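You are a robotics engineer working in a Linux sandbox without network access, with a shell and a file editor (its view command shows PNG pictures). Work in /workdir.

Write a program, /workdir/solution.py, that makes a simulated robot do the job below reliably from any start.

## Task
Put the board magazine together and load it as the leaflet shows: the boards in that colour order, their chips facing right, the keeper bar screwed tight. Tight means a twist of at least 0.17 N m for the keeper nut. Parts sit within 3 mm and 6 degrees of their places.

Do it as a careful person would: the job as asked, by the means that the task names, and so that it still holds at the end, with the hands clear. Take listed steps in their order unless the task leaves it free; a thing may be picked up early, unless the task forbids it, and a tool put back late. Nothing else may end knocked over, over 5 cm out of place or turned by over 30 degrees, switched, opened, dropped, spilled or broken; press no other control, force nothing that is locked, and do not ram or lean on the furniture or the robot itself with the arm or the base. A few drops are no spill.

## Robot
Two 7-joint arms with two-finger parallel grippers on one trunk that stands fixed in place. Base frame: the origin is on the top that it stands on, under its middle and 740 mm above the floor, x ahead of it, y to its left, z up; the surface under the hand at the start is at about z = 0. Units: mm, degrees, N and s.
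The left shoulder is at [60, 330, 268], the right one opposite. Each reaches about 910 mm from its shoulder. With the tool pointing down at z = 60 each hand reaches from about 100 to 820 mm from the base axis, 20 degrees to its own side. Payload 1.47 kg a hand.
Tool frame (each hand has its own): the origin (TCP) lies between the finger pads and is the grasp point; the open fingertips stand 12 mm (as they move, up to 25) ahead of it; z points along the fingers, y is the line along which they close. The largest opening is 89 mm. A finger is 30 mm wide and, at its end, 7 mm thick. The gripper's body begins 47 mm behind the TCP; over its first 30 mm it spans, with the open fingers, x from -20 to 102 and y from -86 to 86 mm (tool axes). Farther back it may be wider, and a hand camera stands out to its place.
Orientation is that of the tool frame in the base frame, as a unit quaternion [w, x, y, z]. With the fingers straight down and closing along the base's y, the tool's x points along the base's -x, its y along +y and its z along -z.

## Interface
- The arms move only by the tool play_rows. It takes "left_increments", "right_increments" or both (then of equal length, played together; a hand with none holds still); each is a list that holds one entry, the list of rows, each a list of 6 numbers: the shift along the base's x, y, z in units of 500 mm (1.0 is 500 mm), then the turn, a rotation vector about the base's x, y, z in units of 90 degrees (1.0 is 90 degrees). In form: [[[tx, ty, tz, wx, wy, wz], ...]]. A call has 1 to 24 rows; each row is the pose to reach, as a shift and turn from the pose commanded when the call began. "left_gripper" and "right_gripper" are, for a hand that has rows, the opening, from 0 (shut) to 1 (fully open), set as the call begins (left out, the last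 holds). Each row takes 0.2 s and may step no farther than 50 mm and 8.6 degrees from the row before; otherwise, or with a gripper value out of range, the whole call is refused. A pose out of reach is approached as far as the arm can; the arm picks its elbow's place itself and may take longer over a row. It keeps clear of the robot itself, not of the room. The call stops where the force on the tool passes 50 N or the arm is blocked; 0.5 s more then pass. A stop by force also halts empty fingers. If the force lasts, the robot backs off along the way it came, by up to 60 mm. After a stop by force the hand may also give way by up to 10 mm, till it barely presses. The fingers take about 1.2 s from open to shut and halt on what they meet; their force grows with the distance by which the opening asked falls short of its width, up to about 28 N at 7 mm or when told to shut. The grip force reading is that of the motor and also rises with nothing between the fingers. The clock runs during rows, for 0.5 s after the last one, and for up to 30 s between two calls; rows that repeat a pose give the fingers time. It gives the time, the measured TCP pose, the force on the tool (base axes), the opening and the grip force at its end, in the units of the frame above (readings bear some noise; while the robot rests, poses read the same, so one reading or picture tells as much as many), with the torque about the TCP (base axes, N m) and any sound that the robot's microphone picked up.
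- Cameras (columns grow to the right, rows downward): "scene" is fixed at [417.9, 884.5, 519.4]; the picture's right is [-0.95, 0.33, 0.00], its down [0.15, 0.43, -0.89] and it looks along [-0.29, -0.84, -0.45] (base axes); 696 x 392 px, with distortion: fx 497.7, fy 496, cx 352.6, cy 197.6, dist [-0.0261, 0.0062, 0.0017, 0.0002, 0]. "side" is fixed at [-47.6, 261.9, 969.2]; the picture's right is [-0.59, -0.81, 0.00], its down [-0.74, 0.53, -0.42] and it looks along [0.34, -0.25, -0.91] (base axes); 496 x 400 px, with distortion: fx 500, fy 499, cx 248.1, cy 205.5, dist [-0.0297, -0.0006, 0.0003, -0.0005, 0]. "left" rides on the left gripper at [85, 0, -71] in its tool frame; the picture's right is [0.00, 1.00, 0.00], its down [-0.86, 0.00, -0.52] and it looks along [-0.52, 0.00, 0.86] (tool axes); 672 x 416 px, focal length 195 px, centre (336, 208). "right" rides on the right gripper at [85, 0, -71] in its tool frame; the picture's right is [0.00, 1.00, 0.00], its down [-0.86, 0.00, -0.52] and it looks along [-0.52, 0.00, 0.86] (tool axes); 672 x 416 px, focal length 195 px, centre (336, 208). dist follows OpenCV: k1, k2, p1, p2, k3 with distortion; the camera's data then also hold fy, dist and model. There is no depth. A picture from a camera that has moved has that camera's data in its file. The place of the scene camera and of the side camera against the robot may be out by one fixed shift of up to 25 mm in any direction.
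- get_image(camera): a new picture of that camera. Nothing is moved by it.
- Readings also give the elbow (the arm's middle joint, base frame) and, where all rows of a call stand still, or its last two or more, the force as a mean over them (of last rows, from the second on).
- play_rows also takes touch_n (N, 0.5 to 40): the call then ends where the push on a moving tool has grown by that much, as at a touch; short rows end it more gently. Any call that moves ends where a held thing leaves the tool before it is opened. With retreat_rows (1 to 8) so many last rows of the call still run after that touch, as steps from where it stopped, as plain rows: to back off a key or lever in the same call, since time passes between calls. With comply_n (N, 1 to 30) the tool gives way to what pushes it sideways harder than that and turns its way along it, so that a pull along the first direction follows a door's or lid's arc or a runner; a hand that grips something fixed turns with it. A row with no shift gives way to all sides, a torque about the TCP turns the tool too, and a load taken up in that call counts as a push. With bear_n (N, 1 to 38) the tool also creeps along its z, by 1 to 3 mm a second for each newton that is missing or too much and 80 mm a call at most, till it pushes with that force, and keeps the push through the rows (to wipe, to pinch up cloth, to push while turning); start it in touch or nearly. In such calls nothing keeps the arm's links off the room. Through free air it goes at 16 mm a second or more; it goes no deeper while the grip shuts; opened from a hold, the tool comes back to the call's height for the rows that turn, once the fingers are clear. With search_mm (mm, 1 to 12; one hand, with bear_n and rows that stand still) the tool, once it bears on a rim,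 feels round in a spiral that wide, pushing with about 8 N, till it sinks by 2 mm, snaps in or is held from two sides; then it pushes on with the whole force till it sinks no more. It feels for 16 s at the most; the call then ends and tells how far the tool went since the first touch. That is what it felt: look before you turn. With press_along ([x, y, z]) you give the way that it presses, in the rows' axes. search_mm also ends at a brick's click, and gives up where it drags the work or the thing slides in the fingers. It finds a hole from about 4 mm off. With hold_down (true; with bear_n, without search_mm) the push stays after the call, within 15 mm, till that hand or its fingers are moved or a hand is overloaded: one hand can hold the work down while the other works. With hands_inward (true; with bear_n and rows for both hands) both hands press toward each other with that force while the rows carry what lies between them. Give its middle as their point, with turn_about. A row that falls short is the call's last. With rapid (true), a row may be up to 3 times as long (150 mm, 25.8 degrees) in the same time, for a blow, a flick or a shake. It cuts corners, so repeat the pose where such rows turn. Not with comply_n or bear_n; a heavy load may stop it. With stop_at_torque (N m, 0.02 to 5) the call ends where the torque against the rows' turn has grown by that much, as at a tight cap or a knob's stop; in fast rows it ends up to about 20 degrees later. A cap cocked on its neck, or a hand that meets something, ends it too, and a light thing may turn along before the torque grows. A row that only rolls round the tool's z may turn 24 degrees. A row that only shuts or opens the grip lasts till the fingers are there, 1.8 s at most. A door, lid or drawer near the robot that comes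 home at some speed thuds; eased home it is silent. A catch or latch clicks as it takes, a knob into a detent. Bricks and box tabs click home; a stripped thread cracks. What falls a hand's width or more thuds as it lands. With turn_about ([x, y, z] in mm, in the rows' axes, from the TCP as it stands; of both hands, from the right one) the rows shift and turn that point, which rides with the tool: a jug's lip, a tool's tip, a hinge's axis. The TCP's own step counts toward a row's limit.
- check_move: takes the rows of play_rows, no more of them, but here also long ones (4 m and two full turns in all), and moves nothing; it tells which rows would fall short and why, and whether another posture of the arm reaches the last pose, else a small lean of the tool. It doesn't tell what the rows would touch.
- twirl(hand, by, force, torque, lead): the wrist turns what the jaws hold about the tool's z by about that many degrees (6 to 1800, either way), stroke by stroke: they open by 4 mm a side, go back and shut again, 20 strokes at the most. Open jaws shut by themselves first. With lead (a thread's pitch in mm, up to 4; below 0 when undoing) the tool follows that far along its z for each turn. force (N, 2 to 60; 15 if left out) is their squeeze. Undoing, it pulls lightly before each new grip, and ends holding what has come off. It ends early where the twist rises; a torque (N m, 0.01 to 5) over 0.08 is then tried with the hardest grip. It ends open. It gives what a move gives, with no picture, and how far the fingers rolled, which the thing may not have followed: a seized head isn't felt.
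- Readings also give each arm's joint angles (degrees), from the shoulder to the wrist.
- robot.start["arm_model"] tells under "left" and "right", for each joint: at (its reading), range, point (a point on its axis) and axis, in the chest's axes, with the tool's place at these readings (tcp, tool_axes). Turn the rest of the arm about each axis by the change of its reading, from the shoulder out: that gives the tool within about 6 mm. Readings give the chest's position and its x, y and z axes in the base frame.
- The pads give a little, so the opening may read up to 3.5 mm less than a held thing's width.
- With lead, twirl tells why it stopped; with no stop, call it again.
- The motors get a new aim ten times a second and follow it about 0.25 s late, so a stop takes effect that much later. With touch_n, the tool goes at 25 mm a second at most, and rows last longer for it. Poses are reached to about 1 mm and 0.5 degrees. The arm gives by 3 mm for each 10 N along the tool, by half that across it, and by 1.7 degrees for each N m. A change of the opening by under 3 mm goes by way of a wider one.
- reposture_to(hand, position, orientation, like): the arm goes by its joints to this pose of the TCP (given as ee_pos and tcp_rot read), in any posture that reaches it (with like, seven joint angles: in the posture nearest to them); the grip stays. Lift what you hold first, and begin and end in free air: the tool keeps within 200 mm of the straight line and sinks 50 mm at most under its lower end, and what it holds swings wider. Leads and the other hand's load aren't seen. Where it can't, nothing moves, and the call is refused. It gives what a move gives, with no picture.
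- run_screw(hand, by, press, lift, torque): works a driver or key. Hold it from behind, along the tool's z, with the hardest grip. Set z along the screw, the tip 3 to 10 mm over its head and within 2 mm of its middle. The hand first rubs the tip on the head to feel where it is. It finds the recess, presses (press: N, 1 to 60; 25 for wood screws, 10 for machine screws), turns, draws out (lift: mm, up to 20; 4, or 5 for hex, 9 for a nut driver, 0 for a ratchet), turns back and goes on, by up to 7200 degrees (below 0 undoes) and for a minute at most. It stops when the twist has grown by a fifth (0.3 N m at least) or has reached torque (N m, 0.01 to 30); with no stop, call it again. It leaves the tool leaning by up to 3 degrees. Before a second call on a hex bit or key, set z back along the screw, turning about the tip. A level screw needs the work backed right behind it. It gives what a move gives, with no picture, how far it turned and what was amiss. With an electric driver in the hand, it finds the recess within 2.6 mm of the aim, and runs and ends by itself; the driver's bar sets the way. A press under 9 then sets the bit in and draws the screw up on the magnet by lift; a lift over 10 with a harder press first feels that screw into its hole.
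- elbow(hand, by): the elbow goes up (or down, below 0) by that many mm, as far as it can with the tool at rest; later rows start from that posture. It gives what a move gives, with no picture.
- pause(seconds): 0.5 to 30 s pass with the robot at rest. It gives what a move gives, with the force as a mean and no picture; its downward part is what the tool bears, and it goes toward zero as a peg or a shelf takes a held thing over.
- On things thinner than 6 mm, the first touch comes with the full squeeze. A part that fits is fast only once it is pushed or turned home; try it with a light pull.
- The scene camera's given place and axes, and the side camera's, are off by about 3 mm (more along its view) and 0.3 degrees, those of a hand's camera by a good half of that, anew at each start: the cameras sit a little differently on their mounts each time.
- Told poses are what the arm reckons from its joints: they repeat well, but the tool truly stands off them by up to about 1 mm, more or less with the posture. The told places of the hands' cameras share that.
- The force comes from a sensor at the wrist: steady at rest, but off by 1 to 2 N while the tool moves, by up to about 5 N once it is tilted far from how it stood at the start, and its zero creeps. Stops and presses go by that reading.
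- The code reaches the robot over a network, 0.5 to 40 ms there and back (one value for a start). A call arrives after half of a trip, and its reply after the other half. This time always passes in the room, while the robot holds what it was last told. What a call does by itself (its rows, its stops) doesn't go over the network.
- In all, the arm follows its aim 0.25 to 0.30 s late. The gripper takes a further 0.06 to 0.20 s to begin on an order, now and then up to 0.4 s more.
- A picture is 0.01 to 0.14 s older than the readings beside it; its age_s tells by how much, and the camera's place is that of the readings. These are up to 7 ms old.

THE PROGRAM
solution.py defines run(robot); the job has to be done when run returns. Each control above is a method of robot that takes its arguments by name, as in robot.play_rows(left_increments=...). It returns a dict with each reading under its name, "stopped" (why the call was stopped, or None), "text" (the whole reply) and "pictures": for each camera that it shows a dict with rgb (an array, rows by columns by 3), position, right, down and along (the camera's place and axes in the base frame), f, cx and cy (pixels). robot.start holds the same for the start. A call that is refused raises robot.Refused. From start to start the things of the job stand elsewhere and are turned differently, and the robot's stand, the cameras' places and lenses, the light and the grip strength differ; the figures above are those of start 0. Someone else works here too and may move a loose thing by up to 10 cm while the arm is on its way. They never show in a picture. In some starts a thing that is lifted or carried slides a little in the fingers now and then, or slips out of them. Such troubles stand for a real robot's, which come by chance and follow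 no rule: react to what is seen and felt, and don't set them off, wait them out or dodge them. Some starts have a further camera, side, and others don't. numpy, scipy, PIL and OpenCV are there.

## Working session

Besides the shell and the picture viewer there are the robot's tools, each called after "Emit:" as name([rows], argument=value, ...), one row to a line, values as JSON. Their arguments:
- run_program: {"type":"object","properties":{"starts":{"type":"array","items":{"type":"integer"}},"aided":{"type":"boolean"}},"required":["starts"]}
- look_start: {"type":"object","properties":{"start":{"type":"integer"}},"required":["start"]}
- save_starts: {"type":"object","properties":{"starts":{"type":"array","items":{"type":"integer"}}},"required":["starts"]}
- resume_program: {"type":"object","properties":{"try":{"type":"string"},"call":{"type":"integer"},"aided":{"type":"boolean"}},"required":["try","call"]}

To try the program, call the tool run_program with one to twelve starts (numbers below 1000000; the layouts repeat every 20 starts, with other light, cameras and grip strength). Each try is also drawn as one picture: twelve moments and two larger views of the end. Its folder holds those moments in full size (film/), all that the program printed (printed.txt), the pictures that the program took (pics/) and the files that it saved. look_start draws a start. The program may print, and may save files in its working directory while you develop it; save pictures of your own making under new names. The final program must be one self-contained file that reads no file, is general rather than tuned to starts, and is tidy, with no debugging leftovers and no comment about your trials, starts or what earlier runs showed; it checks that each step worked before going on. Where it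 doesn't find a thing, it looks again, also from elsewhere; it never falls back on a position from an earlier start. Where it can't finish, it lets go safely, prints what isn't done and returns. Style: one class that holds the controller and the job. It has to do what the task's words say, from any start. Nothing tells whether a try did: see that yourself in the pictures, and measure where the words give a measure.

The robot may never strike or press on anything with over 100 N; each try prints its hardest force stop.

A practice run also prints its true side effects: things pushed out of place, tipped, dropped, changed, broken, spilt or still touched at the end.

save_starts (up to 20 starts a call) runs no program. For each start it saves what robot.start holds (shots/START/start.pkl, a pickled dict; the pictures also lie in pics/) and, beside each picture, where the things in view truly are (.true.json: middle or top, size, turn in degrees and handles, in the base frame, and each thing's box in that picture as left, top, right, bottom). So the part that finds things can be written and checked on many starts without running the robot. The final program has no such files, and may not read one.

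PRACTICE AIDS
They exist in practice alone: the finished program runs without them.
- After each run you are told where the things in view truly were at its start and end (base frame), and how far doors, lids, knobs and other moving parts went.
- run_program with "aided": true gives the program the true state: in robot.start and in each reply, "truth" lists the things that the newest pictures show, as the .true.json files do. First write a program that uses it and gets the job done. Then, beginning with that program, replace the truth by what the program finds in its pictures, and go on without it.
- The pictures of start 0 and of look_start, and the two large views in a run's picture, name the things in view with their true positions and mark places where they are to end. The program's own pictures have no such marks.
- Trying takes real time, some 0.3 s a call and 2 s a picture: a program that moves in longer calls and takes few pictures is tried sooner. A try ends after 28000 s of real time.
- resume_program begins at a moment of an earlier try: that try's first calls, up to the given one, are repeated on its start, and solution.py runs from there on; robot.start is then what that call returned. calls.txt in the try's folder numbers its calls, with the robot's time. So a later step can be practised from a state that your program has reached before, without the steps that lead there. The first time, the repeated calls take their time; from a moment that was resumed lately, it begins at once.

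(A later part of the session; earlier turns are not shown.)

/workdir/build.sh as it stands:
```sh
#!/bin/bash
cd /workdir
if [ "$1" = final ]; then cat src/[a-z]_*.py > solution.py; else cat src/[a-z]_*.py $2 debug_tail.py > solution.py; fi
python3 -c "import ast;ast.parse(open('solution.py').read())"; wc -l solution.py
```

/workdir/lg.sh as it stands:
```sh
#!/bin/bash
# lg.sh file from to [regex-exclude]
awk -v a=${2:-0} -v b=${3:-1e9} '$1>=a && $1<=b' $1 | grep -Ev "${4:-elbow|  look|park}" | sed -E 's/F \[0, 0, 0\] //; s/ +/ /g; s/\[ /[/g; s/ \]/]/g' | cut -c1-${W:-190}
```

```bash
cd /workdir; W=170 ./lg.sh m/log9.txt 880 2000 "elbow|  look|play_|repos" | tail -40; cat debug_tail.py; which py-spy
```

```text
 902.2 402 DRAG nut13 left 16.5 way [-10. -17.3 0.] tool [-80.4 103.6 50.4] [4.5 4.5 -7.7] [-8.8 1.2 -4.5]
 902.2 402 park right
 918.0 403 MOCK hand left keeper nut13 -2.6 [-81.4 103.8 47.]
 921.9 403 MOCK bear left 921.9000000000541
 922.4 403 MOCK bear left 922.4000000000541
 924.6 403 LOCATE nut13
 952.9 407 likeliest 3 12 [-69.3 114.7 18.1 -5.6 1.1 -101.6] lean 5 0.98 518
 952.9 407 likeliest 3 12 [-69.4 114.8 17.8 13.2 -13.1 151.3] lean 14 0.97 509
 952.9 409 likeliest 3 18 [-69.2 114.7 18. 0. -0. 3.2] lean 0 0.99 521
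 952.9 409 likeliest 3 18 [-69.2 114.4 19.1 45. 0.5 1.2] lean 45 0.84 503
 952.9 409 locate gave None [-69.2 114.7 18. 0. -0. 3.2]
 952.9 434 DRAG nut13 left 26.3 way [-100. 0. 0.] tool [-85.1 103.4 47.9] [4.5 4.5 -7.7] [1.2 -8.8 -4.5]
 959.9 434 fit register 1 0.68 moved [-0.3 -0.7 -0.6 0. -0. -0.] at [-0.3 -0.7 -0.6 0. -0. -0.]
 963.8 434 MOCK bear left 963.8000000000605
 964.3 434 MOCK bear left 964.3000000000605
 966.3 434 LOCATE nut13
 966.3 442 noroute left from [-85.1 103.6 102.] to [-240.9 114.7 163.8] [58. -46. 45. 175. 2. 70. -6.] room 6.3 piece 10 vs yellow [0. 95.7 75.] 14.2 | [152. -58. -1. 169
 966.3 442 park right
 966.3 450 noroute left from [-85.1 103.6 102.] to [-240.9 114.7 163.8] [58. -46. 45. 175. 2. 70. -6.] room 6.3 piece 10 vs yellow [0. 95.7 75.] 14.2 | [152. -58. -1. 169
 966.3 450 park left
 976.2 460 noroute left from [93.3 57.2 806.4] to [-240.9 114.7 163.8] [30. -35. -0. 78. -0. 72. -0.] room 30 piece 0 vs beige [56. 0. 4.] 20 | [152. -58. -1. 169. -12. 9
 976.2 460 !! travel the left hand has no free way
 976.2 460 LOCATE nut13
 1002.5 464 likeliest 3 12 [-69.2 114.7 17.9 2.5 0.7 -91.7] lean 2 0.99 1650
 1002.5 464 likeliest 3 12 [-68.9 114.6 17.7 4.2 -11.2 -88.7] lean 11 0.97 1633
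 1002.5 466 likeliest 3 18 [-69.2 114.7 17.9 -0. -0. -0.4] lean 0 1.0 1655
 1002.5 466 likeliest 3 18 [-69.5 114.5 19. 35.6 -34.1 -82.9] lean 45 0.81 1557
 1002.5 466 park left
 1026.0 467 park right
 1026.0 467 veto right [-69.6 115.1 187.5] -> [91.9 -296.2 806.9] 26 left hand would fall short: row 3
 1042.5 468 park left
 1058.4 471 likeliest 3 12 [-69.3 114.4 18.3 -3.5 0.3 57.4] lean 3 1.0 586
 1058.4 471 likeliest 3 12 [-69.3 114.5 18.2 3. -4.1 21.6] lean 5 1.0 585
 1058.4 472 likeliest 3 18 [-69.3 114.5 18.1 -0.1 0. 2.3] lean 0 1.0 588
 1058.4 472 likeliest 3 18 [-69.7 114.4 18.9 35.3 34.6 83.8] lean 45 0.81 547
 1058.4 472 locate gave None [-69.3 114.5 18.1 -0.1 0. 2.3]
 1058.4 485 DRAG nut13 right 32.6 way [-17.3 10. 0.] tool [-85.2 103.2 48.] [4.5 4.5 -7.7] [-5.4 -5.4 -6.4]
 1058.4 485 park left
 1058.4 490 noroute right from [-69.1 114.5 267.2] to [-85.2 103.2 88.] [80. 20. -0. 85. 0. 75. -41.] room 30 piece 21 vs unknown [-207.3 152.3 267.8] 14.9 | [85. 19. -1.
 1058.4 490 park left


# ---- development only: logging
import pickle, time, traceback
np.set_printoptions(precision=1, suppress=True, linewidth=200)
_LOG = open(globals().get('LOGNAME', 'log.txt'), 'w')
_VIEWS = []
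_B = [None]
def _log(*a): print(f"{_B[0].reading['t']:7.1f} {time.process_time():5.0f}", *a, file=_LOG, flush=True)
def _name(it): return it.kind.name.split()[-1] + str([i for i, p in enumerate(_B[0].parts) if p is it][0])
def _p(T): return None if T is None else untwist(T)
def _wrap(name, before=None, after=None):
    inner = getattr(MagazineBuilder, name)
    def outer(self, *a, **k):
        _B[0] = self
        if before: before(self, *a, **k)
        try: r = inner(self, *a, **k)
        except (InterruptedError, RuntimeError) as e:
            if not getattr(e, 'logged', 0): _log('!!', name, e); e.logged = 1
            raise
        if after: after(self, r, *a, **k)
        return r
    setattr(MagazineBuilder, name, outer)
def _after_call(self, r, control, **k):
    h = k.get('hand') or ('left' if 'left_increments' in k else 'right'); R = self.reading
    o = {x: v for x, v in k.items() if 'increments' not in x and x not in ('hand', 'press_along', 'position', 'orientation', 'like') and 'gripper' not in x}
    if r or o or control[0] == 'r' or length(R[h + '_contact_force']) > 3 or h + '_gripper' in k:
        _log('   ', h[0], control[:5], o or '', self.tool(h)[:3, 3], 'F', R[h + '_contact_force'], 'op', R[h + '_opening'], [round(j) for j in R[h + '_joint angles']], r[:110], R.get('fingers rolled', ''))
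_wrap('call', after=_after_call)
def _after_look(self, v, hand):
    _VIEWS.append(dict(t=self.reading['t'], hand=hand, rgb=v.raw, told=v.told, pose=v.pose, robot=v.robot, focal=v.focal, centre=v.centre, leaflet=self.leaflet,
                       parts=[(p.kind.name, getattr(p, 'colour', None), p.pose, p.hand) for p in self.parts], truth=v.truth, kit=self.kit[hand]))
    _log('  look', len(_VIEWS) - 1, hand[0], v.matched, v.pose[:3, 3], 'kit', np.array2string(_p(self.kit[hand]), precision=2))
_wrap('look', after=_after_look)
_mv = make_view
def make_view(picture):
    v = _mv(picture); v.raw = picture['rgb']; v.truth = None; return v
_fp = fit_pose
def fit_pose(views, solids, others, guess, spread, pivot=None, spacing=2.0):
    pose, seen = _fp(views, solids, others, guess, spread, pivot, spacing)
    caller = traceback.extract_stack(limit=2)[0].name
    if (caller == 'inspect' or traceback.extract_stack(limit=3)[0].name == 'check_hold' and caller == '<genexpr>') or (caller == 'register' and seen < 0.7):
        _log('  fit', caller, len(views), round(seen, 2), 'moved', _p(inverse(guess) @ pose), 'at', _p(pose))
    return pose, seen
_lk = ranked_fits
def ranked_fits(views, solids, known, guesses, spread, pivot=None):
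    R = _lk(views, solids, known, guesses, spread, pivot)
    for r in R[:1 + (len(R) > 2)]: _log('  likeliest', len(views), len(guesses), _p(r[0]), 'lean', round(lean_of(r[0])), round(r[1], 2), round(r[2]))
    return R
_cal = calibrate
def calibrate(views):
    m = _cal(views); _log('mount', np.array2string(_p(m), precision=2), [np.array2string(_p(v.told @ m @ inverse(v.pose)), precision=2) for v in views]); return m
_wrap('install', before=lambda s, it: _log('INSTALL', _name(it), getattr(it, 'colour', ''), 'goal', _p(it.goal)), after=lambda s, r, it: it.pose is None or _log('HOME', _name(it), error_of(it)[0], round(error_of(it)[1], 1)))
_wrap('take', before=lambda s, it, p: _log('take', _name(it), p.hand, 'cost', round(p.cost, 1), 'op', p.opening, 'w', p.grasp.width, 'tip', moved(p.grasp.pose, (0, 0, fingertip(p.grasp.width))), 'z', (it.pose @ p.grasp.pose)[:3, 2] * 10, 'x', (it.pose @ p.grasp.pose)[:3, 0] * 10))
_wrap('lower', before=lambda s, it, goal, drop: _log('lower drop', drop, 'hold change', _p(it.grasp.pose @ it.hold)), after=lambda s, r, it, goal, drop: _log('lowered', r, step_between(goal, it.pose)))
_wrap('drag', before=lambda s, it, p: _log('DRAG', _name(it), p.hand, round(p.cost, 1), 'way', p.way, 'tool', p.tool[:3, 3], p.tool[:3, 2] * 10, p.tool[:3, 0] * 10))
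_wrap('drift_of_walls', after=lambda s, r, v: _log('!! drift', _p(r)) if length(untwist(r)) > .1 else 0)
for _n in ('locate', 'hand_over', 'tighten', 'lay_down', 'press_home'): _wrap(_n, before=lambda s, it, n=_n: _log(n.upper(), _name(it)), after=lambda s, r, it, n=_n: _log(n, 'gave', r, _p(it.pose)))
_wrap('park', before=lambda s, h: _log('park', h))
_wrap('read_racks', after=lambda s, r, v: _log('racks', [b.colour for b in s.boards], s.order))
def run(robot):
    b = _B[0] = MagazineBuilder(robot)
    try: b.do_job()
    finally:
        for v in _VIEWS: v['rgb'] = cv2.imencode('.jpg', v['rgb'], [cv2.IMWRITE_JPEG_QUALITY, 97, cv2.IMWRITE_JPEG_SAMPLING_FACTOR, 0x111111])[1]
        pickle.dump(_VIEWS, open(globals().get('VIEWNAME', 'views.pkl'), 'wb'))
def _why(self, r, hand, goal, opening):
    if r is not None: return
    final = self.reach(hand, goal)
    if final is None: return _log('  noroute: goal out of reach', hand, _p(goal))
    A = self.surroundings(hand); O = joined(A.things, A.robot); out = []
    for J in (self.joints(hand), final):
        B = self.body(hand, J)[2:]; gaps = np.array([[clearance(B[i:i+1], O[j:j+1], 20) for j in range(len(O))] for i in range(len(B))])
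        i, j = np.unravel_index(gaps.argmin(), gaps.shape)
        out += [J.round(), 'room', round(self.room(hand, J, A, 30, opening), 1), 'piece', i, 'vs', O['paint'][j], O['box'][j, :3, 3], gaps.min().round(1), '|']
    _log('  noroute', hand, 'from', self.tool(hand)[:3, 3], 'to', goal[:3, 3], *out)
_wrap('route', after=_why)
_be = best_by_edges
def best_by_edges(views, solids, known, guesses, spread, pivot):
    F = [fit_pose(views, solids, known, g, spread, pivot) for g in guesses]; S = [edge_score(views, placed(f[0], solids), known) for f in F]
    k = int(np.argmax(S)); _log('  edges', len(views), k, np.round(S).astype(int), _p(F[k][0]), 'lean', round(lean_of(F[k][0])), round(F[k][1], 2)); return F[k]
_mvi = MagazineBuilder.move
def _move(self, hand, *poses, **k):
    try: return _mvi(self, hand, *poses, **k)
    except InterruptedError as e:
        if 'did not get' in str(e): _log('!! move', e, 'goal', _p(poses[-1]), 'at', _p(self.tool(hand)), self.joints(hand).round(), self.joints(OTHER[hand]).round(), self.reading['text'][:200].replace('\n', ' ')); e.logged = 1
        raise
MagazineBuilder.move = _move
for _n in ('put_in', 'travel'): _wrap(_n)
_ALLOWS = MagazineBuilder.allows
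def _allows(self, hand, *poses):
    robot, said = self.robot, []
    class Spy:
        Refused = robot.Refused
        def check_move(_, **k):
            try: r = robot.check_move(**k)
            except robot.Refused as e: said.append('REFUSED ' + str(e)); raise
            said.append(r['text']); return r
    self.robot = Spy()
    try: ok = _ALLOWS(self, hand, *poses)
    finally: self.robot = robot
    if not ok or 'every row is in reach' not in said[0]: _log('  veto' if not ok else '  oddcheck', hand, self.tool(hand)[:3, 3], '->', poses[-1][:3, 3], len(self.path(hand, poses, 45)), said[0][:330].replace('\n', ' '))
    return ok
MagazineBuilder.allows = _allowswhich: no py-spy in (/usr/local/sbin:/usr/local/bin:/usr/sbin:/usr/bin:/sbin:/bin)
```

```bash
cd /workdir; kill -- -$(cat /tmp/bash_jobs.1000/8c75808fdf70/pid); sleep 1; ps aux | grep mock | head -3; cp -r src src_025; ./build.sh dev
```

```text
agent    11724  0.0  0.0   4320  2604 ?        S    07:11   0:00 grep mock
1987 solution.py
```

Emit:
run_program(starts=[160,162,164,165,166,169,172,174,175,176])

```text
start 160: the program ran to its end; ended at 1728 s after 1075 calls; force stops 0; side effects: none; picture: runs/025_start160/film.png
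truly, at the start (base frame, mm): grooved wall middle [394.0, 120.0, 44.0], turned -90.0 degrees; grooved wall middle [366.0, 120.0, 44.0], turned 90.0 degrees; green finished board middle [360.0, 396.0, 52.0], turned 0.0 degrees; green finished board middle [280.0, -84.0, 52.0], turned 0.0 degrees; blue finished board middle [360.0, -164.0, 52.0], turned 0.0 degrees; red finished board middle [280.0, 316.0, 52.0], turned 0.0 degrees; green finished board middle [280.0, -164.0, 52.0], turned 0.0 degrees; blue finished board middle [280.0, 396.0, 52.0], turned 0.0 degrees; blue finished board middle [360.0, 316.0, 52.0], turned 0.0 degrees; red finished board middle [360.0, -84.0, 52.0], turned 0.0 degrees; end plate middle [198.0, 345.0, 30.0], turned -90.0 degrees; end plate middle [198.0, -105.0, 30.0], turned -90.0 degrees; keeper bar middle [322.0, 120.0, 20.0], turned -90.0 degrees; keeper nut middle [55.0, 450.0, 7.0], turned 145.0 degrees; keeper nut middle [100.0, -4.0, 7.0], turned 68.0 degrees; board magazine leaflet middle [528.0, 108.0, 133.0], turned -90.0 degrees
truly, at the end (base frame, mm): grooved wall middle [271.0, 121.0, 50.0], turned -90.0 degrees; grooved wall middle [197.0, 121.0, 50.0], turned 90.0 degrees; green finished board middle [234.0, 108.0, 72.0], turned 0.0 degrees; green finished board middle [234.0, 196.0, 72.0], turned 0.0 degrees; blue finished board middle [234.0, 152.0, 72.0], turned 0.0 degrees; red finished board middle [234.0, 42.0, 72.0], turned 0.0 degrees; green finished board middle [234.0, 174.0, 72.0], turned 0.0 degrees; blue finished board middle [234.0, 86.0, 72.0], turned 0.0 degrees; blue finished board middle [234.0, 64.0, 72.0], turned 0.0 degrees; red finished board middle [234.0, 130.0, 72.0], turned 0.0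 degrees; end plate middle [233.0, 215.0, 64.0], turned -180.0 degrees; end plate middle [234.0, 26.0, 64.0], turned 0.0 degrees; keeper bar middle [233.0, 120.0, 121.0], turned -90.0 degrees; keeper nut middle [234.0, 244.0, 132.0], turned -6.0 degrees; keeper nut middle [290.0, 589.0, 7.0], turned -4.0 degrees
the leaflet shows green, green, blue, red, green, blue, blue, red
the left hand has no free way; trying again
the left hand has no free way; trying again
the left hand has no free way; trying again
the left hand has no free way; trying again
the left hand has no free way; trying again
the left hand has no free way; trying again
the left hand has no free way; trying again
the left hand has no free way; trying again
the left hand has no free way; trying again
the left hand has no free way; trying again
the left hand has no free way; trying again
the left hand has no free way; trying again
the left hand has no free way; trying again
the left hand has no free way; trying again
the left hand has no free way; trying again
the left hand has no free way; trying again
the left hand has no free way; trying again
the left hand has no free way; trying again
the left hand has no free way; trying again
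the left hand has no free way; trying again
the left hand has no free way; trying again
the left hand has no free way; trying again
the left hand has no free way; trying again
the left hand has no free way; trying again
the left hand has no free way; trying again
the left hand has no free way; trying again
the left hand has no free way; trying again
the right hand has no free way; trying again
stopped, as the keeper nut could not be put in. Not done: the keeper nuts

start 162: the program ran to its end; ended at 1249 s after 649 calls; force stops 0; side effects: none; picture: runs/025_start162/film.png
truly, at the start (base frame, mm): grooved wall middle [394.0, 70.0, 44.0], turned -90.0 degrees; grooved wall middle [366.0, 70.0, 44.0], turned 90.0 degrees; green finished board middle [360.0, 346.0, 52.0], turned 0.0 degrees; green finished board middle [280.0, -134.0, 52.0], turned 0.0 degrees; blue finished board middle [360.0, -214.0, 52.0], turned 0.0 degrees; red finished board middle [280.0, 266.0, 52.0], turned 0.0 degrees; green finished board middle [280.0, -214.0, 52.0], turned 0.0 degrees; blue finished board middle [280.0, 346.0, 52.0], turned 0.0 degrees; blue finished board middle [360.0, 266.0, 52.0], turned 0.0 degrees; red finished board middle [360.0, -134.0, 52.0], turned 0.0 degrees; end plate middle [198.0, 295.0, 30.0], turned -90.0 degrees; end plate middle [198.0, -155.0, 30.0], turned -90.0 degrees; keeper bar middle [322.0, 70.0, 20.0], turned -90.0 degrees; keeper nut middle [463.0, 398.0, 7.0], turned 125.0 degrees; keeper nut middle [396.0, -268.0, 15.0], turned -56.0 degrees; board magazine leaflet middle [550.0, 98.0, 133.0], turned -93.0 degrees
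truly, at the end (base frame, mm): grooved wall middle [271.0, 71.0, 50.0], turned -90.0 degrees; grooved wall middle [197.0, 70.0, 50.0], turned 90.0 degrees; green finished board middle [234.0, 57.0, 72.0], turned 0.0 degrees; green finished board middle [234.0, 145.0, 72.0], turned 0.0 degrees; blue finished board middle [234.0, 101.0, 72.0], turned 0.0 degrees; red finished board middle [233.0, -9.0, 72.0], turned 0.0 degrees; green finished board middle [234.0, 123.0, 72.0], turned 0.0 degrees; blue finished board middle [233.0, 35.0, 72.0], turned 0.0 degrees; blue finished board middle [234.0, 13.0, 72.0], turned 0.0 degrees; red finished board middle [234.0, 79.0, 72.0], turned 0.0 degrees; end plate middle [234.0, 165.0, 64.0], turned -180.0 degrees; end plate middle [234.0, -24.0, 64.0], turned 0.0 degrees; keeper bar middle [234.0, 70.0, 121.0], turned -90.0 degrees; keeper nut middle [234.0, 194.0, 132.0], turned -2.0 degrees; keeper nut middle [234.0, -54.0, 132.0], turned -29.0 degrees
the leaflet shows green, green, blue, red, green, blue, blue, red
the magazine is built, loaded and screwed tight

start 164: the program ran to its end; ended at 1429 s after 834 calls; force stops 0; side effects: none; picture: runs/025_start164/film.png
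truly, at the start (base frame, mm): grooved wall middle [394.0, 120.0, 44.0], turned -90.0 degrees; grooved wall middle [366.0, 120.0, 44.0], turned 90.0 degrees; green finished board middle [360.0, 396.0, 52.0], turned 0.0 degrees; green finished board middle [280.0, -84.0, 52.0], turned 0.0 degrees; blue finished board middle [360.0, -164.0, 52.0], turned 0.0 degrees; red finished board middle [280.0, 316.0, 52.0], turned 0.0 degrees; green finished board middle [280.0, -164.0, 52.0], turned 0.0 degrees; blue finished board middle [280.0, 396.0, 52.0], turned 0.0 degrees; blue finished board middle [360.0, 316.0, 52.0], turned 0.0 degrees; red finished board middle [360.0, -84.0, 52.0], turned 0.0 degrees; end plate middle [198.0, 345.0, 30.0], turned -90.0 degrees; end plate middle [198.0, -105.0, 30.0], turned -90.0 degrees; keeper bar middle [322.0, 120.0, 20.0], turned -90.0 degrees; keeper nut middle [165.0, 488.0, 10.0], turned 6.0 degrees; keeper nut middle [70.0, -218.0, 7.0], turned -98.0 degrees; board magazine leaflet middle [542.0, 133.0, 133.0], turned -94.0 degrees
truly, at the end (base frame, mm): grooved wall middle [270.0, 121.0, 50.0], turned -90.0 degrees; grooved wall middle [196.0, 120.0, 50.0], turned 90.0 degrees; green finished board middle [234.0, 108.0, 72.0], turned 0.0 degrees; green finished board middle [232.0, 196.0, 72.0], turned 0.0 degrees; blue finished board middle [232.0, 152.0, 72.0], turned 0.0 degrees; red finished board middle [234.0, 42.0, 72.0], turned 0.0 degrees; green finished board middle [232.0, 174.0, 72.0], turned 0.0 degrees; blue finished board middle [234.0, 86.0, 72.0], turned 0.0 degrees; blue finished board middle [233.0, 64.0, 72.0], turned 0.0 degrees; red finished board middle [233.0, 130.0, 72.0], turned 0.0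 degrees; end plate middle [233.0, 215.0, 64.0], turned -180.0 degrees; end plate middle [234.0, 26.0, 64.0], turned 0.0 degrees; keeper bar middle [233.0, 121.0, 121.0], turned -90.0 degrees; keeper nut middle [232.0, 244.0, 132.0], turned -66.0 degrees; keeper nut middle [234.0, -4.0, 132.0], turned 177.0 degrees
the leaflet shows green, green, blue, red, green, blue, blue, red
the left hand has no free way; trying again
the left hand has no free way; trying again
the keeper nut did not go in; trying again
the left arm did not get there: it fell short; trying again
the left hand has no free way; trying again
the right hand has no free way; trying again
the magazine is built, loaded and screwed tight

start 165: the program ran to its end; ended at 742 s after 824 calls; force stops 0; side effects: magazine end0 is still touched; picture: runs/025_start165/film.png
truly, at the start (base frame, mm): grooved wall middle [444.0, 70.0, 44.0], turned -90.0 degrees; grooved wall middle [416.0, 70.0, 44.0], turned 90.0 degrees; green finished board middle [410.0, 346.0, 52.0], turned 0.0 degrees; green finished board middle [330.0, -134.0, 52.0], turned 0.0 degrees; blue finished board middle [410.0, -214.0, 52.0], turned 0.0 degrees; red finished board middle [330.0, 266.0, 52.0], turned 0.0 degrees; green finished board middle [330.0, -214.0, 52.0], turned 0.0 degrees; blue finished board middle [330.0, 346.0, 52.0], turned 0.0 degrees; blue finished board middle [410.0, 266.0, 52.0], turned 0.0 degrees; red finished board middle [410.0, -134.0, 52.0], turned 0.0 degrees; end plate middle [248.0, 295.0, 30.0], turned -90.0 degrees; end plate middle [248.0, -155.0, 30.0], turned -90.0 degrees; keeper bar middle [372.0, 70.0, 20.0], turned -90.0 degrees; keeper nut middle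 [135.0, 59.0, 7.0], turned -1.0 degrees; keeper nut middle [38.0, -127.0, 7.0], turned -157.0 degrees; board magazine leaflet middle [596.0, 99.0, 133.0], turned -87.0 degrees
truly, at the end (base frame, mm): grooved wall middle [321.0, 70.0, 50.0], turned -90.0 degrees; grooved wall middle [247.0, 70.0, 50.0], turned 90.0 degrees; green finished board middle [410.0, 345.0, 52.0], turned 0.0 degrees; green finished board middle [330.0, -135.0, 52.0], turned 0.0 degrees; blue finished board middle [410.0, -215.0, 52.0], turned 0.0 degrees; red finished board middle [330.0, 265.0, 52.0], turned 0.0 degrees; green finished board middle [330.0, -215.0, 52.0], turned 0.0 degrees; blue finished board middle [330.0, 345.0, 52.0], turned 0.0 degrees; blue finished board middle [410.0, 265.0, 52.0], turned 0.0 degrees; red finished board middle [410.0, -135.0, 52.0], turned 0.0 degrees; end plate middle [380.0, 20.0, 260.0], turned -180.0 degrees; end plate middle [248.0, -155.0, 30.0], turned -90.0 degrees; keeper bar middle [372.0, 70.0, 20.0], turned -90.0 degrees; keeper nut middle [135.0, 59.0, 7.0], turned -1.0 degrees; keeper nut middle [38.0, -127.0, 7.0], turned -157.0 degrees; board magazine leaflet middle [596.0, 99.0, 133.0], turned -87.0 degrees
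the leaflet shows green, green, blue, red, green, blue, blue, red
the end plate slipped out; trying again
the left arm did not get there: it fell short; trying again
the end plate slipped out; trying again
the left hand has no free way; trying again
the left hand has no free way; trying again
the left hand has no free way; trying again
the left hand has no free way; trying again
the left hand has no free way; trying again
the left hand has no free way; trying again
the left hand has no free way; trying again
the left hand has no free way; trying again
the left hand has no free way; trying again
the left hand has no free way; trying again
the left hand has no free way; trying again
the left hand has no free way; trying again
the left hand has no free way; trying again
the left hand has no free way; trying again
the left hand has no free way; trying again
the left hand has no free way; trying again
the left hand has no free way; trying again
the left hand has no free way; trying again
the left hand has no free way; trying again
stopped, as the end plate could not be put in. Not done: the end plates, the boards, the keeper bar, the keeper nuts
the left hand has no free way; trying again
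the left hand has no free way; trying again
the right hand is not parked, as the left hand has no free way
the left hand has no free way; trying again
the left hand has no free way; trying again
the left hand is not parked, as the left hand has no free way

start 166: the program ran to its end; ended at 1293 s after 663 calls; force stops 0; side effects: none; picture: runs/025_start166/film.png
truly, at the start (base frame, mm): grooved wall middle [444.0, 20.0, 44.0], turned -90.0 degrees; grooved wall middle [416.0, 20.0, 44.0], turned 90.0 degrees; green finished board middle [410.0, 296.0, 52.0], turned 0.0 degrees; green finished board middle [330.0, -184.0, 52.0], turned 0.0 degrees; blue finished board middle [410.0, -264.0, 52.0], turned 0.0 degrees; red finished board middle [330.0, 216.0, 52.0], turned 0.0 degrees; green finished board middle [330.0, -264.0, 52.0], turned 0.0 degrees; blue finished board middle [330.0, 296.0, 52.0], turned 0.0 degrees; blue finished board middle [410.0, 216.0, 52.0], turned 0.0 degrees; red finished board middle [410.0, -184.0, 52.0], turned 0.0 degrees; end plate middle [248.0, 245.0, 30.0], turned -90.0 degrees; end plate middle [248.0, -205.0, 30.0], turned -90.0 degrees; keeper bar middle [372.0, 20.0, 20.0], turned -90.0 degrees; keeper nut middle [533.0, 275.0, 7.0], turned 158.0 degrees; keeper nut middle [174.0, -312.0, 7.0], turned 143.0 degrees; board magazine leaflet middle [580.0, -27.0, 133.0], turned -89.0 degrees
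truly, at the end (base frame, mm): grooved wall middle [321.0, 20.0, 50.0], turned -90.0 degrees; grooved wall middle [247.0, 20.0, 50.0], turned 90.0 degrees; green finished board middle [284.0, 7.0, 72.0], turned 0.0 degrees; green finished board middle [284.0, 95.0, 72.0], turned 0.0 degrees; blue finished board middle [284.0, 51.0, 72.0], turned 0.0 degrees; red finished board middle [284.0, -59.0, 72.0], turned 0.0 degrees; green finished board middle [284.0, 73.0, 72.0], turned 0.0 degrees; blue finished board middle [284.0, -15.0, 72.0], turned 0.0 degrees; blue finished board middle [285.0, -37.0, 72.0], turned 0.0 degrees; red finished board middle [284.0, 29.0, 72.0], turned 0.0 degrees; end plate middle [284.0, 115.0, 64.0], turned -180.0 degrees; end plate middle [284.0, -75.0, 64.0], turned 0.0 degrees; keeper bar middle [284.0, 20.0, 121.0], turned -90.0 degrees; keeper nut middle [284.0, 144.0, 132.0], turned 94.0 degrees; keeper nut middle [284.0, -104.0, 132.0], turned 140.0 degrees
the leaflet shows green, green, blue, red, green, blue, blue, red
the magazine is built, loaded and screwed tight

start 169: the program ran to its end; ended at 807 s after 671 calls; force stops 0; side effects: none; picture: runs/025_start169/film.png
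truly, at the start (base frame, mm): grooved wall middle [394.0, 120.0, 44.0], turned -90.0 degrees; grooved wall middle [366.0, 120.0, 44.0], turned 90.0 degrees; green finished board middle [360.0, 396.0, 52.0], turned 0.0 degrees; green finished board middle [280.0, -84.0, 52.0], turned 0.0 degrees; blue finished board middle [360.0, -164.0, 52.0], turned 0.0 degrees; red finished board middle [280.0, 316.0, 52.0], turned 0.0 degrees; green finished board middle [280.0, -164.0, 52.0], turned 0.0 degrees; blue finished board middle [280.0, 396.0, 52.0], turned 0.0 degrees; blue finished board middle [360.0, 316.0, 52.0], turned 0.0 degrees; red finished board middle [360.0, -84.0, 52.0], turned 0.0 degrees; end plate middle [198.0, 345.0, 30.0], turned -90.0 degrees; end plate middle [198.0, -105.0, 30.0], turned -90.0 degrees; keeper bar middle [322.0, 120.0, 20.0], turned -90.0 degrees; keeper nut middle [121.0, 199.0, 7.0], turned -35.0 degrees; keeper nut middle [176.0, -234.0, 15.0], turned -153.0 degrees; board magazine leaflet middle [543.0, 64.0, 133.0], turned -94.0 degrees
truly, at the end (base frame, mm): grooved wall middle [271.0, 120.0, 50.0], turned -90.0 degrees; grooved wall middle [197.0, 120.0, 50.0], turned 90.0 degrees; green finished board middle [234.0, 107.0, 72.0], turned 0.0 degrees; green finished board middle [234.0, 195.0, 72.0], turned 0.0 degrees; blue finished board middle [234.0, 151.0, 72.0], turned 0.0 degrees; red finished board middle [234.0, 41.0, 72.0], turned 0.0 degrees; green finished board middle [234.0, 173.0, 72.0], turned 0.0 degrees; blue finished board middle [233.0, 85.0, 72.0], turned 0.0 degrees; blue finished board middle [234.0, 63.0, 72.0], turned 0.0 degrees; red finished board middle [234.0, 129.0, 72.0], turned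 0.0 degrees; end plate middle [234.0, 215.0, 64.0], turned -180.0 degrees; end plate middle [234.0, 26.0, 64.0], turned 0.0 degrees; keeper bar middle [234.0, 120.0, 121.0], turned -90.0 degrees; keeper nut middle [234.0, 244.0, 138.0], turned -64.0 degrees; keeper nut middle [176.0, -234.0, 15.0], turned -153.0 degrees; magazine base middle [234.0, 120.0, 72.0], turned -90.0 degrees
the leaflet shows green, green, blue, red, green, blue, blue, red
the right hand has no free way; trying again
the right hand has no free way; trying again
stopped, as the right hand has no free way. Not done: the keeper nuts
the right hand has no free way; trying again
the right hand has no free way; trying again
the right hand is not parked, as the right hand has no free way

start 172: the program ran to its end; ended at 1272 s after 660 calls; force stops 0; side effects: none; picture: runs/025_start172/film.png
truly, at the start (base frame, mm): grooved wall middle [394.0, 70.0, 44.0], turned -90.0 degrees; grooved wall middle [366.0, 70.0, 44.0], turned 90.0 degrees; green finished board middle [360.0, 346.0, 52.0], turned 0.0 degrees; green finished board middle [280.0, -134.0, 52.0], turned 0.0 degrees; blue finished board middle [360.0, -214.0, 52.0], turned 0.0 degrees; red finished board middle [280.0, 266.0, 52.0], turned 0.0 degrees; green finished board middle [280.0, -214.0, 52.0], turned 0.0 degrees; blue finished board middle [280.0, 346.0, 52.0], turned 0.0 degrees; blue finished board middle [360.0, 266.0, 52.0], turned 0.0 degrees; red finished board middle [360.0, -134.0, 52.0], turned 0.0 degrees; end plate middle [198.0, 295.0, 30.0], turned -90.0 degrees; end plate middle [198.0, -155.0, 30.0], turned -90.0 degrees; keeper bar middle [322.0, 70.0, 20.0], turned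 -90.0 degrees; keeper nut middle [180.0, 464.0, 7.0], turned -67.0 degrees; keeper nut middle [218.0, -278.0, 15.0], turned 87.0 degrees; board magazine leaflet middle [553.0, 48.0, 133.0], turned -90.0 degrees
truly, at the end (base frame, mm): grooved wall middle [271.0, 70.0, 50.0], turned -90.0 degrees; grooved wall middle [197.0, 70.0, 50.0], turned 90.0 degrees; green finished board middle [234.0, 57.0, 72.0], turned 0.0 degrees; green finished board middle [234.0, 145.0, 72.0], turned 0.0 degrees; blue finished board middle [234.0, 101.0, 72.0], turned 0.0 degrees; red finished board middle [234.0, -9.0, 72.0], turned 0.0 degrees; green finished board middle [234.0, 123.0, 72.0], turned 0.0 degrees; blue finished board middle [234.0, 35.0, 72.0], turned 0.0 degrees; blue finished board middle [234.0, 13.0, 72.0], turned 0.0 degrees; red finished board middle [234.0, 79.0, 72.0], turned 0.0 degrees; end plate middle [234.0, 165.0, 64.0], turned -180.0 degrees; end plate middle [234.0, -25.0, 64.0], turned 0.0 degrees; keeper bar middle [233.0, 71.0, 121.0], turned -90.0 degrees; keeper nut middle [234.0, 194.0, 132.0], turned -160.0 degrees; keeper nut middle [234.0, -54.0, 132.0], turned 70.0 degrees
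the leaflet shows green, green, blue, red, green, blue, blue, red
the magazine is built, loaded and screwed tight

start 174: the program ran to its end; ended at 1818 s after 796 calls; force stops 0; side effects: none; picture: runs/025_start174/film.png
truly, at the start (base frame, mm): grooved wall middle [394.0, 120.0, 44.0], turned -90.0 degrees; grooved wall middle [366.0, 120.0, 44.0], turned 90.0 degrees; green finished board middle [360.0, 396.0, 52.0], turned 0.0 degrees; green finished board middle [280.0, -84.0, 52.0], turned 0.0 degrees; blue finished board middle [360.0, -164.0, 52.0], turned 0.0 degrees; red finished board middle [280.0, 316.0, 52.0], turned 0.0 degrees; green finished board middle [280.0, -164.0, 52.0], turned 0.0 degrees; blue finished board middle [280.0, 396.0, 52.0], turned 0.0 degrees; blue finished board middle [360.0, 316.0, 52.0], turned 0.0 degrees; red finished board middle [360.0, -84.0, 52.0], turned 0.0 degrees; end plate middle [198.0, 345.0, 30.0], turned -90.0 degrees; end plate middle [198.0, -105.0, 30.0], turned -90.0 degrees; keeper bar middle [322.0, 120.0, 20.0], turned -90.0 degrees; keeper nut middle [243.0, 463.0, 15.0], turned 36.0 degrees; keeper nut middle [155.0, -243.0, 8.0], turned 120.0 degrees; board magazine leaflet middle [540.0, 69.0, 133.0], turned -89.0 degrees
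truly, at the end (base frame, mm): grooved wall middle [271.0, 120.0, 50.0], turned -90.0 degrees; grooved wall middle [197.0, 120.0, 50.0], turned 90.0 degrees; green finished board middle [234.0, 107.0, 72.0], turned 0.0 degrees; green finished board middle [235.0, 195.0, 72.0], turned 0.0 degrees; blue finished board middle [234.0, 151.0, 72.0], turned 0.0 degrees; red finished board middle [234.0, 41.0, 72.0], turned 0.0 degrees; green finished board middle [235.0, 173.0, 72.0], turned 0.0 degrees; blue finished board middle [234.0, 85.0, 72.0], turned 0.0 degrees; blue finished board middle [235.0, 63.0, 72.0], turned 0.0 degrees; red finished board middle [235.0, 129.0, 72.0], turned 0.0 degrees; end plate middle [234.0, 215.0, 64.0], turned -180.0 degrees; end plate middle [234.0, 26.0, 64.0], turned 0.0 degrees; keeper bar middle [234.0, 120.0, 121.0], turned -90.0 degrees; keeper nut middle [235.0, 234.0, 137.0], turned 1.0 degrees; keeper nut middle [155.0, -243.0, 8.0], turned 120.0 degrees
the leaflet shows green, green, blue, red, green, blue, blue, red
the keeper nut slipped out; trying again
the keeper nut has turned in the fingers; trying again
a keeper nut is not tight on the bar; trying again
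a keeper nut is not tight on the bar; trying again
stopped, as a keeper nut is not tight on the bar. Not done: the keeper nuts

start 175: the program ran to its end; ended at 324 s after 842 calls; force stops 0; side effects: none; picture: runs/025_start175/film.png
truly, at the start (base frame, mm): grooved wall middle [394.0, 120.0, 44.0], turned -90.0 degrees; grooved wall middle [366.0, 120.0, 44.0], turned 90.0 degrees; green finished board middle [360.0, 396.0, 52.0], turned 0.0 degrees; green finished board middle [280.0, -84.0, 52.0], turned 0.0 degrees; blue finished board middle [360.0, -164.0, 52.0], turned 0.0 degrees; red finished board middle [280.0, 316.0, 52.0], turned 0.0 degrees; green finished board middle [280.0, -164.0, 52.0], turned 0.0 degrees; blue finished board middle [280.0, 396.0, 52.0], turned 0.0 degrees; blue finished board middle [360.0, 316.0, 52.0], turned 0.0 degrees; red finished board middle [360.0, -84.0, 52.0], turned 0.0 degrees; end plate middle [198.0, 345.0, 30.0], turned -90.0 degrees; end plate middle [198.0, -105.0, 30.0], turned -90.0 degrees; keeper bar middle [322.0, 120.0, 20.0], turned -90.0 degrees; keeper nut middle [408.0, 281.0, 15.0], turned 100.0 degrees; keeper nut middle [320.0, -248.0, 10.0], turned 132.0 degrees; board magazine leaflet middle [546.0, 130.0, 133.0], turned -86.0 degrees
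truly, at the end (base frame, mm): grooved wall middle [322.0, 125.0, 33.0], turned -90.0 degrees; grooved wall middle [197.0, 120.0, 50.0], turned 90.0 degrees; green finished board middle [360.0, 395.0, 52.0], turned 0.0 degrees; green finished board middle [280.0, -85.0, 52.0], turned 0.0 degrees; blue finished board middle [360.0, -165.0, 52.0], turned 0.0 degrees; red finished board middle [280.0, 315.0, 52.0], turned 0.0 degrees; green finished board middle [280.0, -165.0, 52.0], turned 0.0 degrees; blue finished board middle [280.0, 395.0, 52.0], turned 0.0 degrees; blue finished board middle [360.0, 315.0, 52.0], turned 0.0 degrees; red finished board middle [360.0, -85.0, 52.0], turned 0.0 degrees; end plate middle [198.0, 345.0, 30.0], turned -90.0 degrees; end plate middle [198.0, -105.0, 30.0], turned -90.0 degrees; keeper bar middle [316.0, 120.0, 20.0], turned -89.0 degrees; keeper nut middle [408.0, 281.0, 15.0], turned 100.0 degrees; keeper nut middle [320.0, -248.0, 10.0], turned 131.0 degrees; magazine base middle [234.0, 120.0, 72.0], turned -90.0 degrees
the leaflet shows green, green, blue, red, green, blue, blue, red
the wall slipped out; trying again
the left hand has no free way; trying again
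the left hand has no free way; trying again
the left hand has no free way; trying again
the left hand has no free way; trying again
the left hand has no free way; trying again
the left hand has no free way; trying again
the left hand has no free way; trying again
the left hand has no free way; trying again
the left hand has no free way; trying again
the left hand has no free way; trying again
the left hand has no free way; trying again
the left hand has no free way; trying again
the left hand has no free way; trying again
the left hand has no free way; trying again
the left hand has no free way; trying again
the left hand has no free way; trying again
the left hand has no free way; trying again
the left hand has no free way; trying again
the left hand has no free way; trying again
the left hand has no free way; trying again
the left hand has no free way; trying again
the left hand has no free way; trying again
the left hand has no free way; trying again
the left hand has no free way; trying again
the left hand has no free way; trying again
the left hand has no free way; trying again
the left hand has no free way; trying again
the left hand has no free way; trying again
the left hand has no free way; trying again
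the left hand has no free way; trying again
stopped, as the wall could not be put in. Not done: the walls, the end plates, the boards, the keeper bar, the keeper nuts
the left hand has no free way; trying again
the left hand has no free way; trying again
the left hand is not parked, as the left hand has no free way

start 176: the program ran to its end; ended at 1285 s after 715 calls; force stops 0; side effects: none; picture: runs/025_start176/film.png
truly, at the start (base frame, mm): grooved wall middle [444.0, 170.0, 44.0], turned -90.0 degrees; grooved wall middle [416.0, 170.0, 44.0], turned 90.0 degrees; green finished board middle [410.0, 446.0, 52.0], turned 0.0 degrees; green finished board middle [330.0, -34.0, 52.0], turned 0.0 degrees; blue finished board middle [410.0, -114.0, 52.0], turned 0.0 degrees; red finished board middle [330.0, 366.0, 52.0], turned 0.0 degrees; green finished board middle [330.0, -114.0, 52.0], turned 0.0 degrees; blue finished board middle [330.0, 446.0, 52.0], turned 0.0 degrees; blue finished board middle [410.0, 366.0, 52.0], turned 0.0 degrees; red finished board middle [410.0, -34.0, 52.0], turned 0.0 degrees; end plate middle [248.0, 395.0, 30.0], turned -90.0 degrees; end plate middle [248.0, -55.0, 30.0], turned -90.0 degrees; keeper bar middle [372.0, 170.0, 20.0], turned -90.0 degrees; keeper nut middle [218.0, 442.0, 15.0], turned 86.0 degrees; keeper nut middle [93.0, 87.0, 7.0], turned 150.0 degrees; beige kit board middle [340.0, 170.0, 10.0], turned -90.0 degrees
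truly, at the end (base frame, mm): grooved wall middle [321.0, 170.0, 50.0], turned -90.0 degrees; grooved wall middle [247.0, 170.0, 50.0], turned 90.0 degrees; green finished board middle [284.0, 157.0, 72.0], turned 0.0 degrees; green finished board middle [284.0, 245.0, 72.0], turned 0.0 degrees; blue finished board middle [284.0, 201.0, 72.0], turned 0.0 degrees; red finished board middle [284.0, 91.0, 72.0], turned 0.0 degrees; green finished board middle [284.0, 223.0, 72.0], turned 0.0 degrees; blue finished board middle [284.0, 135.0, 72.0], turned 0.0 degrees; blue finished board middle [284.0, 113.0, 72.0], turned 0.0 degrees; red finished board middle [284.0, 179.0, 72.0], turned 0.0 degrees; end plate middle [284.0, 265.0, 64.0], turned 180.0 degrees; end plate middle [284.0, 75.0, 64.0], turned 0.0 degrees; keeper bar middle [284.0, 170.0, 121.0], turned -90.0 degrees; keeper nut middle [284.0, 294.0, 132.0], turned -32.0 degrees; keeper nut middle [284.0, 46.0, 132.0], turned 91.0 degrees
the leaflet shows green, green, blue, red, green, blue, blue, red
the left hand has no free way; trying again
the magazine is built, loaded and screwed tight
```

```bash
cd /workdir; for s in 160 162 164 165 166 169 172 174 175 176; do echo $s veto $(grep -c " veto" runs/025_start$s/log.txt) odd $(grep -c oddcheck runs/025_start$s/log.txt) noroute $(grep -c noroute runs/025_start$s/log.txt); done; cat runs/025_start*/log.txt | grep " veto" | sed -E 's/.*\] [0-9]+ //; s/[0-9]+/N/g' | cut -c1-260 | sort | uniq -c | sort -rn | head -20
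```

```text
160 veto 493 odd 0 noroute 48
162 veto 94 odd 0 noroute 6
164 veto 217 odd 0 noroute 20
165 veto 460 odd 0 noroute 37
166 veto 97 odd 0 noroute 9
169 veto 192 odd 0 noroute 18
172 veto 96 odd 0 noroute 8
174 veto 82 odd 0 noroute 6
175 veto 730 odd 0 noroute 61
176 veto 134 odd 0 noroute 11
    719 left hand would fall short: row N (row N: the arm is stretched; short by N.N mm and N.N degrees; another posture of the arm reaches the last pose)
    117 left hand would fall short: row N, N, N, N, N (row N: the arm would meet the robot's body; short by N.N mm and N.N degrees; another posture of the arm reaches the last pose)
    112 left hand would fall short: row N, N, N, N, N, N, N (row N: the arm would meet the robot's body; short by N.N mm and N.N degrees; another posture of the arm reaches the last pose)
    100 left hand would fall short: row N, N, N, N, N (row N: joint N at its end (N is at the shoulder); short by N.N mm and N.N degrees; another posture of the arm reaches the last pose)
     92 left hand would fall short: row N, N, N, N, N, N (row N: joint N at its end (N is at the shoulder); short by N.N mm and N.N degrees; another posture of the arm reaches the last pose)
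     88 left hand would fall short: row N, N, N, N, N, N (row N: the arm would meet the robot's body; short by N.N mm and N.N degrees; another posture of the arm reaches the last pose)
     81 left hand would fall short: row N, N, N, N (row N: the arm would meet the robot's body; short by N.N mm and N.N degrees; another posture of the arm reaches the last pose)
     78 left hand would fall short: row N (row N: joint N at its end (N is at the shoulder); short by N.N mm and N.N degrees; another posture of the arm reaches the last pose)
     75 left hand would fall short: row N, N, N, N, N (row N: joint N, N at its end (N is at the shoulder); short by N.N mm and N.N degrees; another posture of the arm reaches the last pose)
     70 right hand would fall short: row N, N, N, N, N, N (row N: the arm would meet the robot's body; short by N.N mm and N.N degrees; another posture of the arm reaches the last pose)
     69 left hand would fall short: row N, N, N, N (row N: joint N, N at its end (N is at the shoulder); short by N.N mm and N.N degrees; another posture of the arm reaches the last pose)
     67 right hand would fall short: row N (row N: the arm is stretched; short by N.N mm and N.N degrees; another posture of the arm reaches the last pose)
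     66 left hand would fall short: row N, N, N, N, N, N (row N: joint N, N at its end (N is at the shoulder); short by N.N mm and N.N degrees; another posture of the arm reaches the last pose)
     61 left hand would fall short: row N, N, N (row N: joint N, N at its end (N is at the shoulder); short by N.N mm and N.N degrees; another posture of the arm reaches the last pose)
     44 left hand would fall short: row N, N, N, N, N, N, N (row N: joint N, N at its end (N is at the shoulder); short by N.N mm and N.N degrees; another posture of the arm reaches the last pose)
     39 left hand would fall short: row N, N, N, N, N, N, N (row N: joint N at its end (N is at the shoulder); short by N.N mm and N.N degrees; another posture of the arm reaches the last pose)
     38 left hand would fall short: row N, N, N, N, N, N, N, N (row N: the arm would meet the robot's body; short by N.N mm and N.N degrees; another posture of the arm reaches the last pose)
     38 left hand would fall short: row N, N, N, N (row N: joint N at its end (N is at the shoulder); short by N.N mm and N.N degrees; another posture of the arm reaches the last pose)
     33 right hand would fall short: row N, N, N, N, N, N, N, N (row N: the arm would meet the robot's body; short by N.N mm and N.N degrees; another posture of the arm reaches the last pose)
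     33 right hand would fall short: row N, N, N, N, N, N, N (row N: the arm would meet the robot's body; short by N.N mm and N.N degrees; another posture of the arm reaches the last pose)
```

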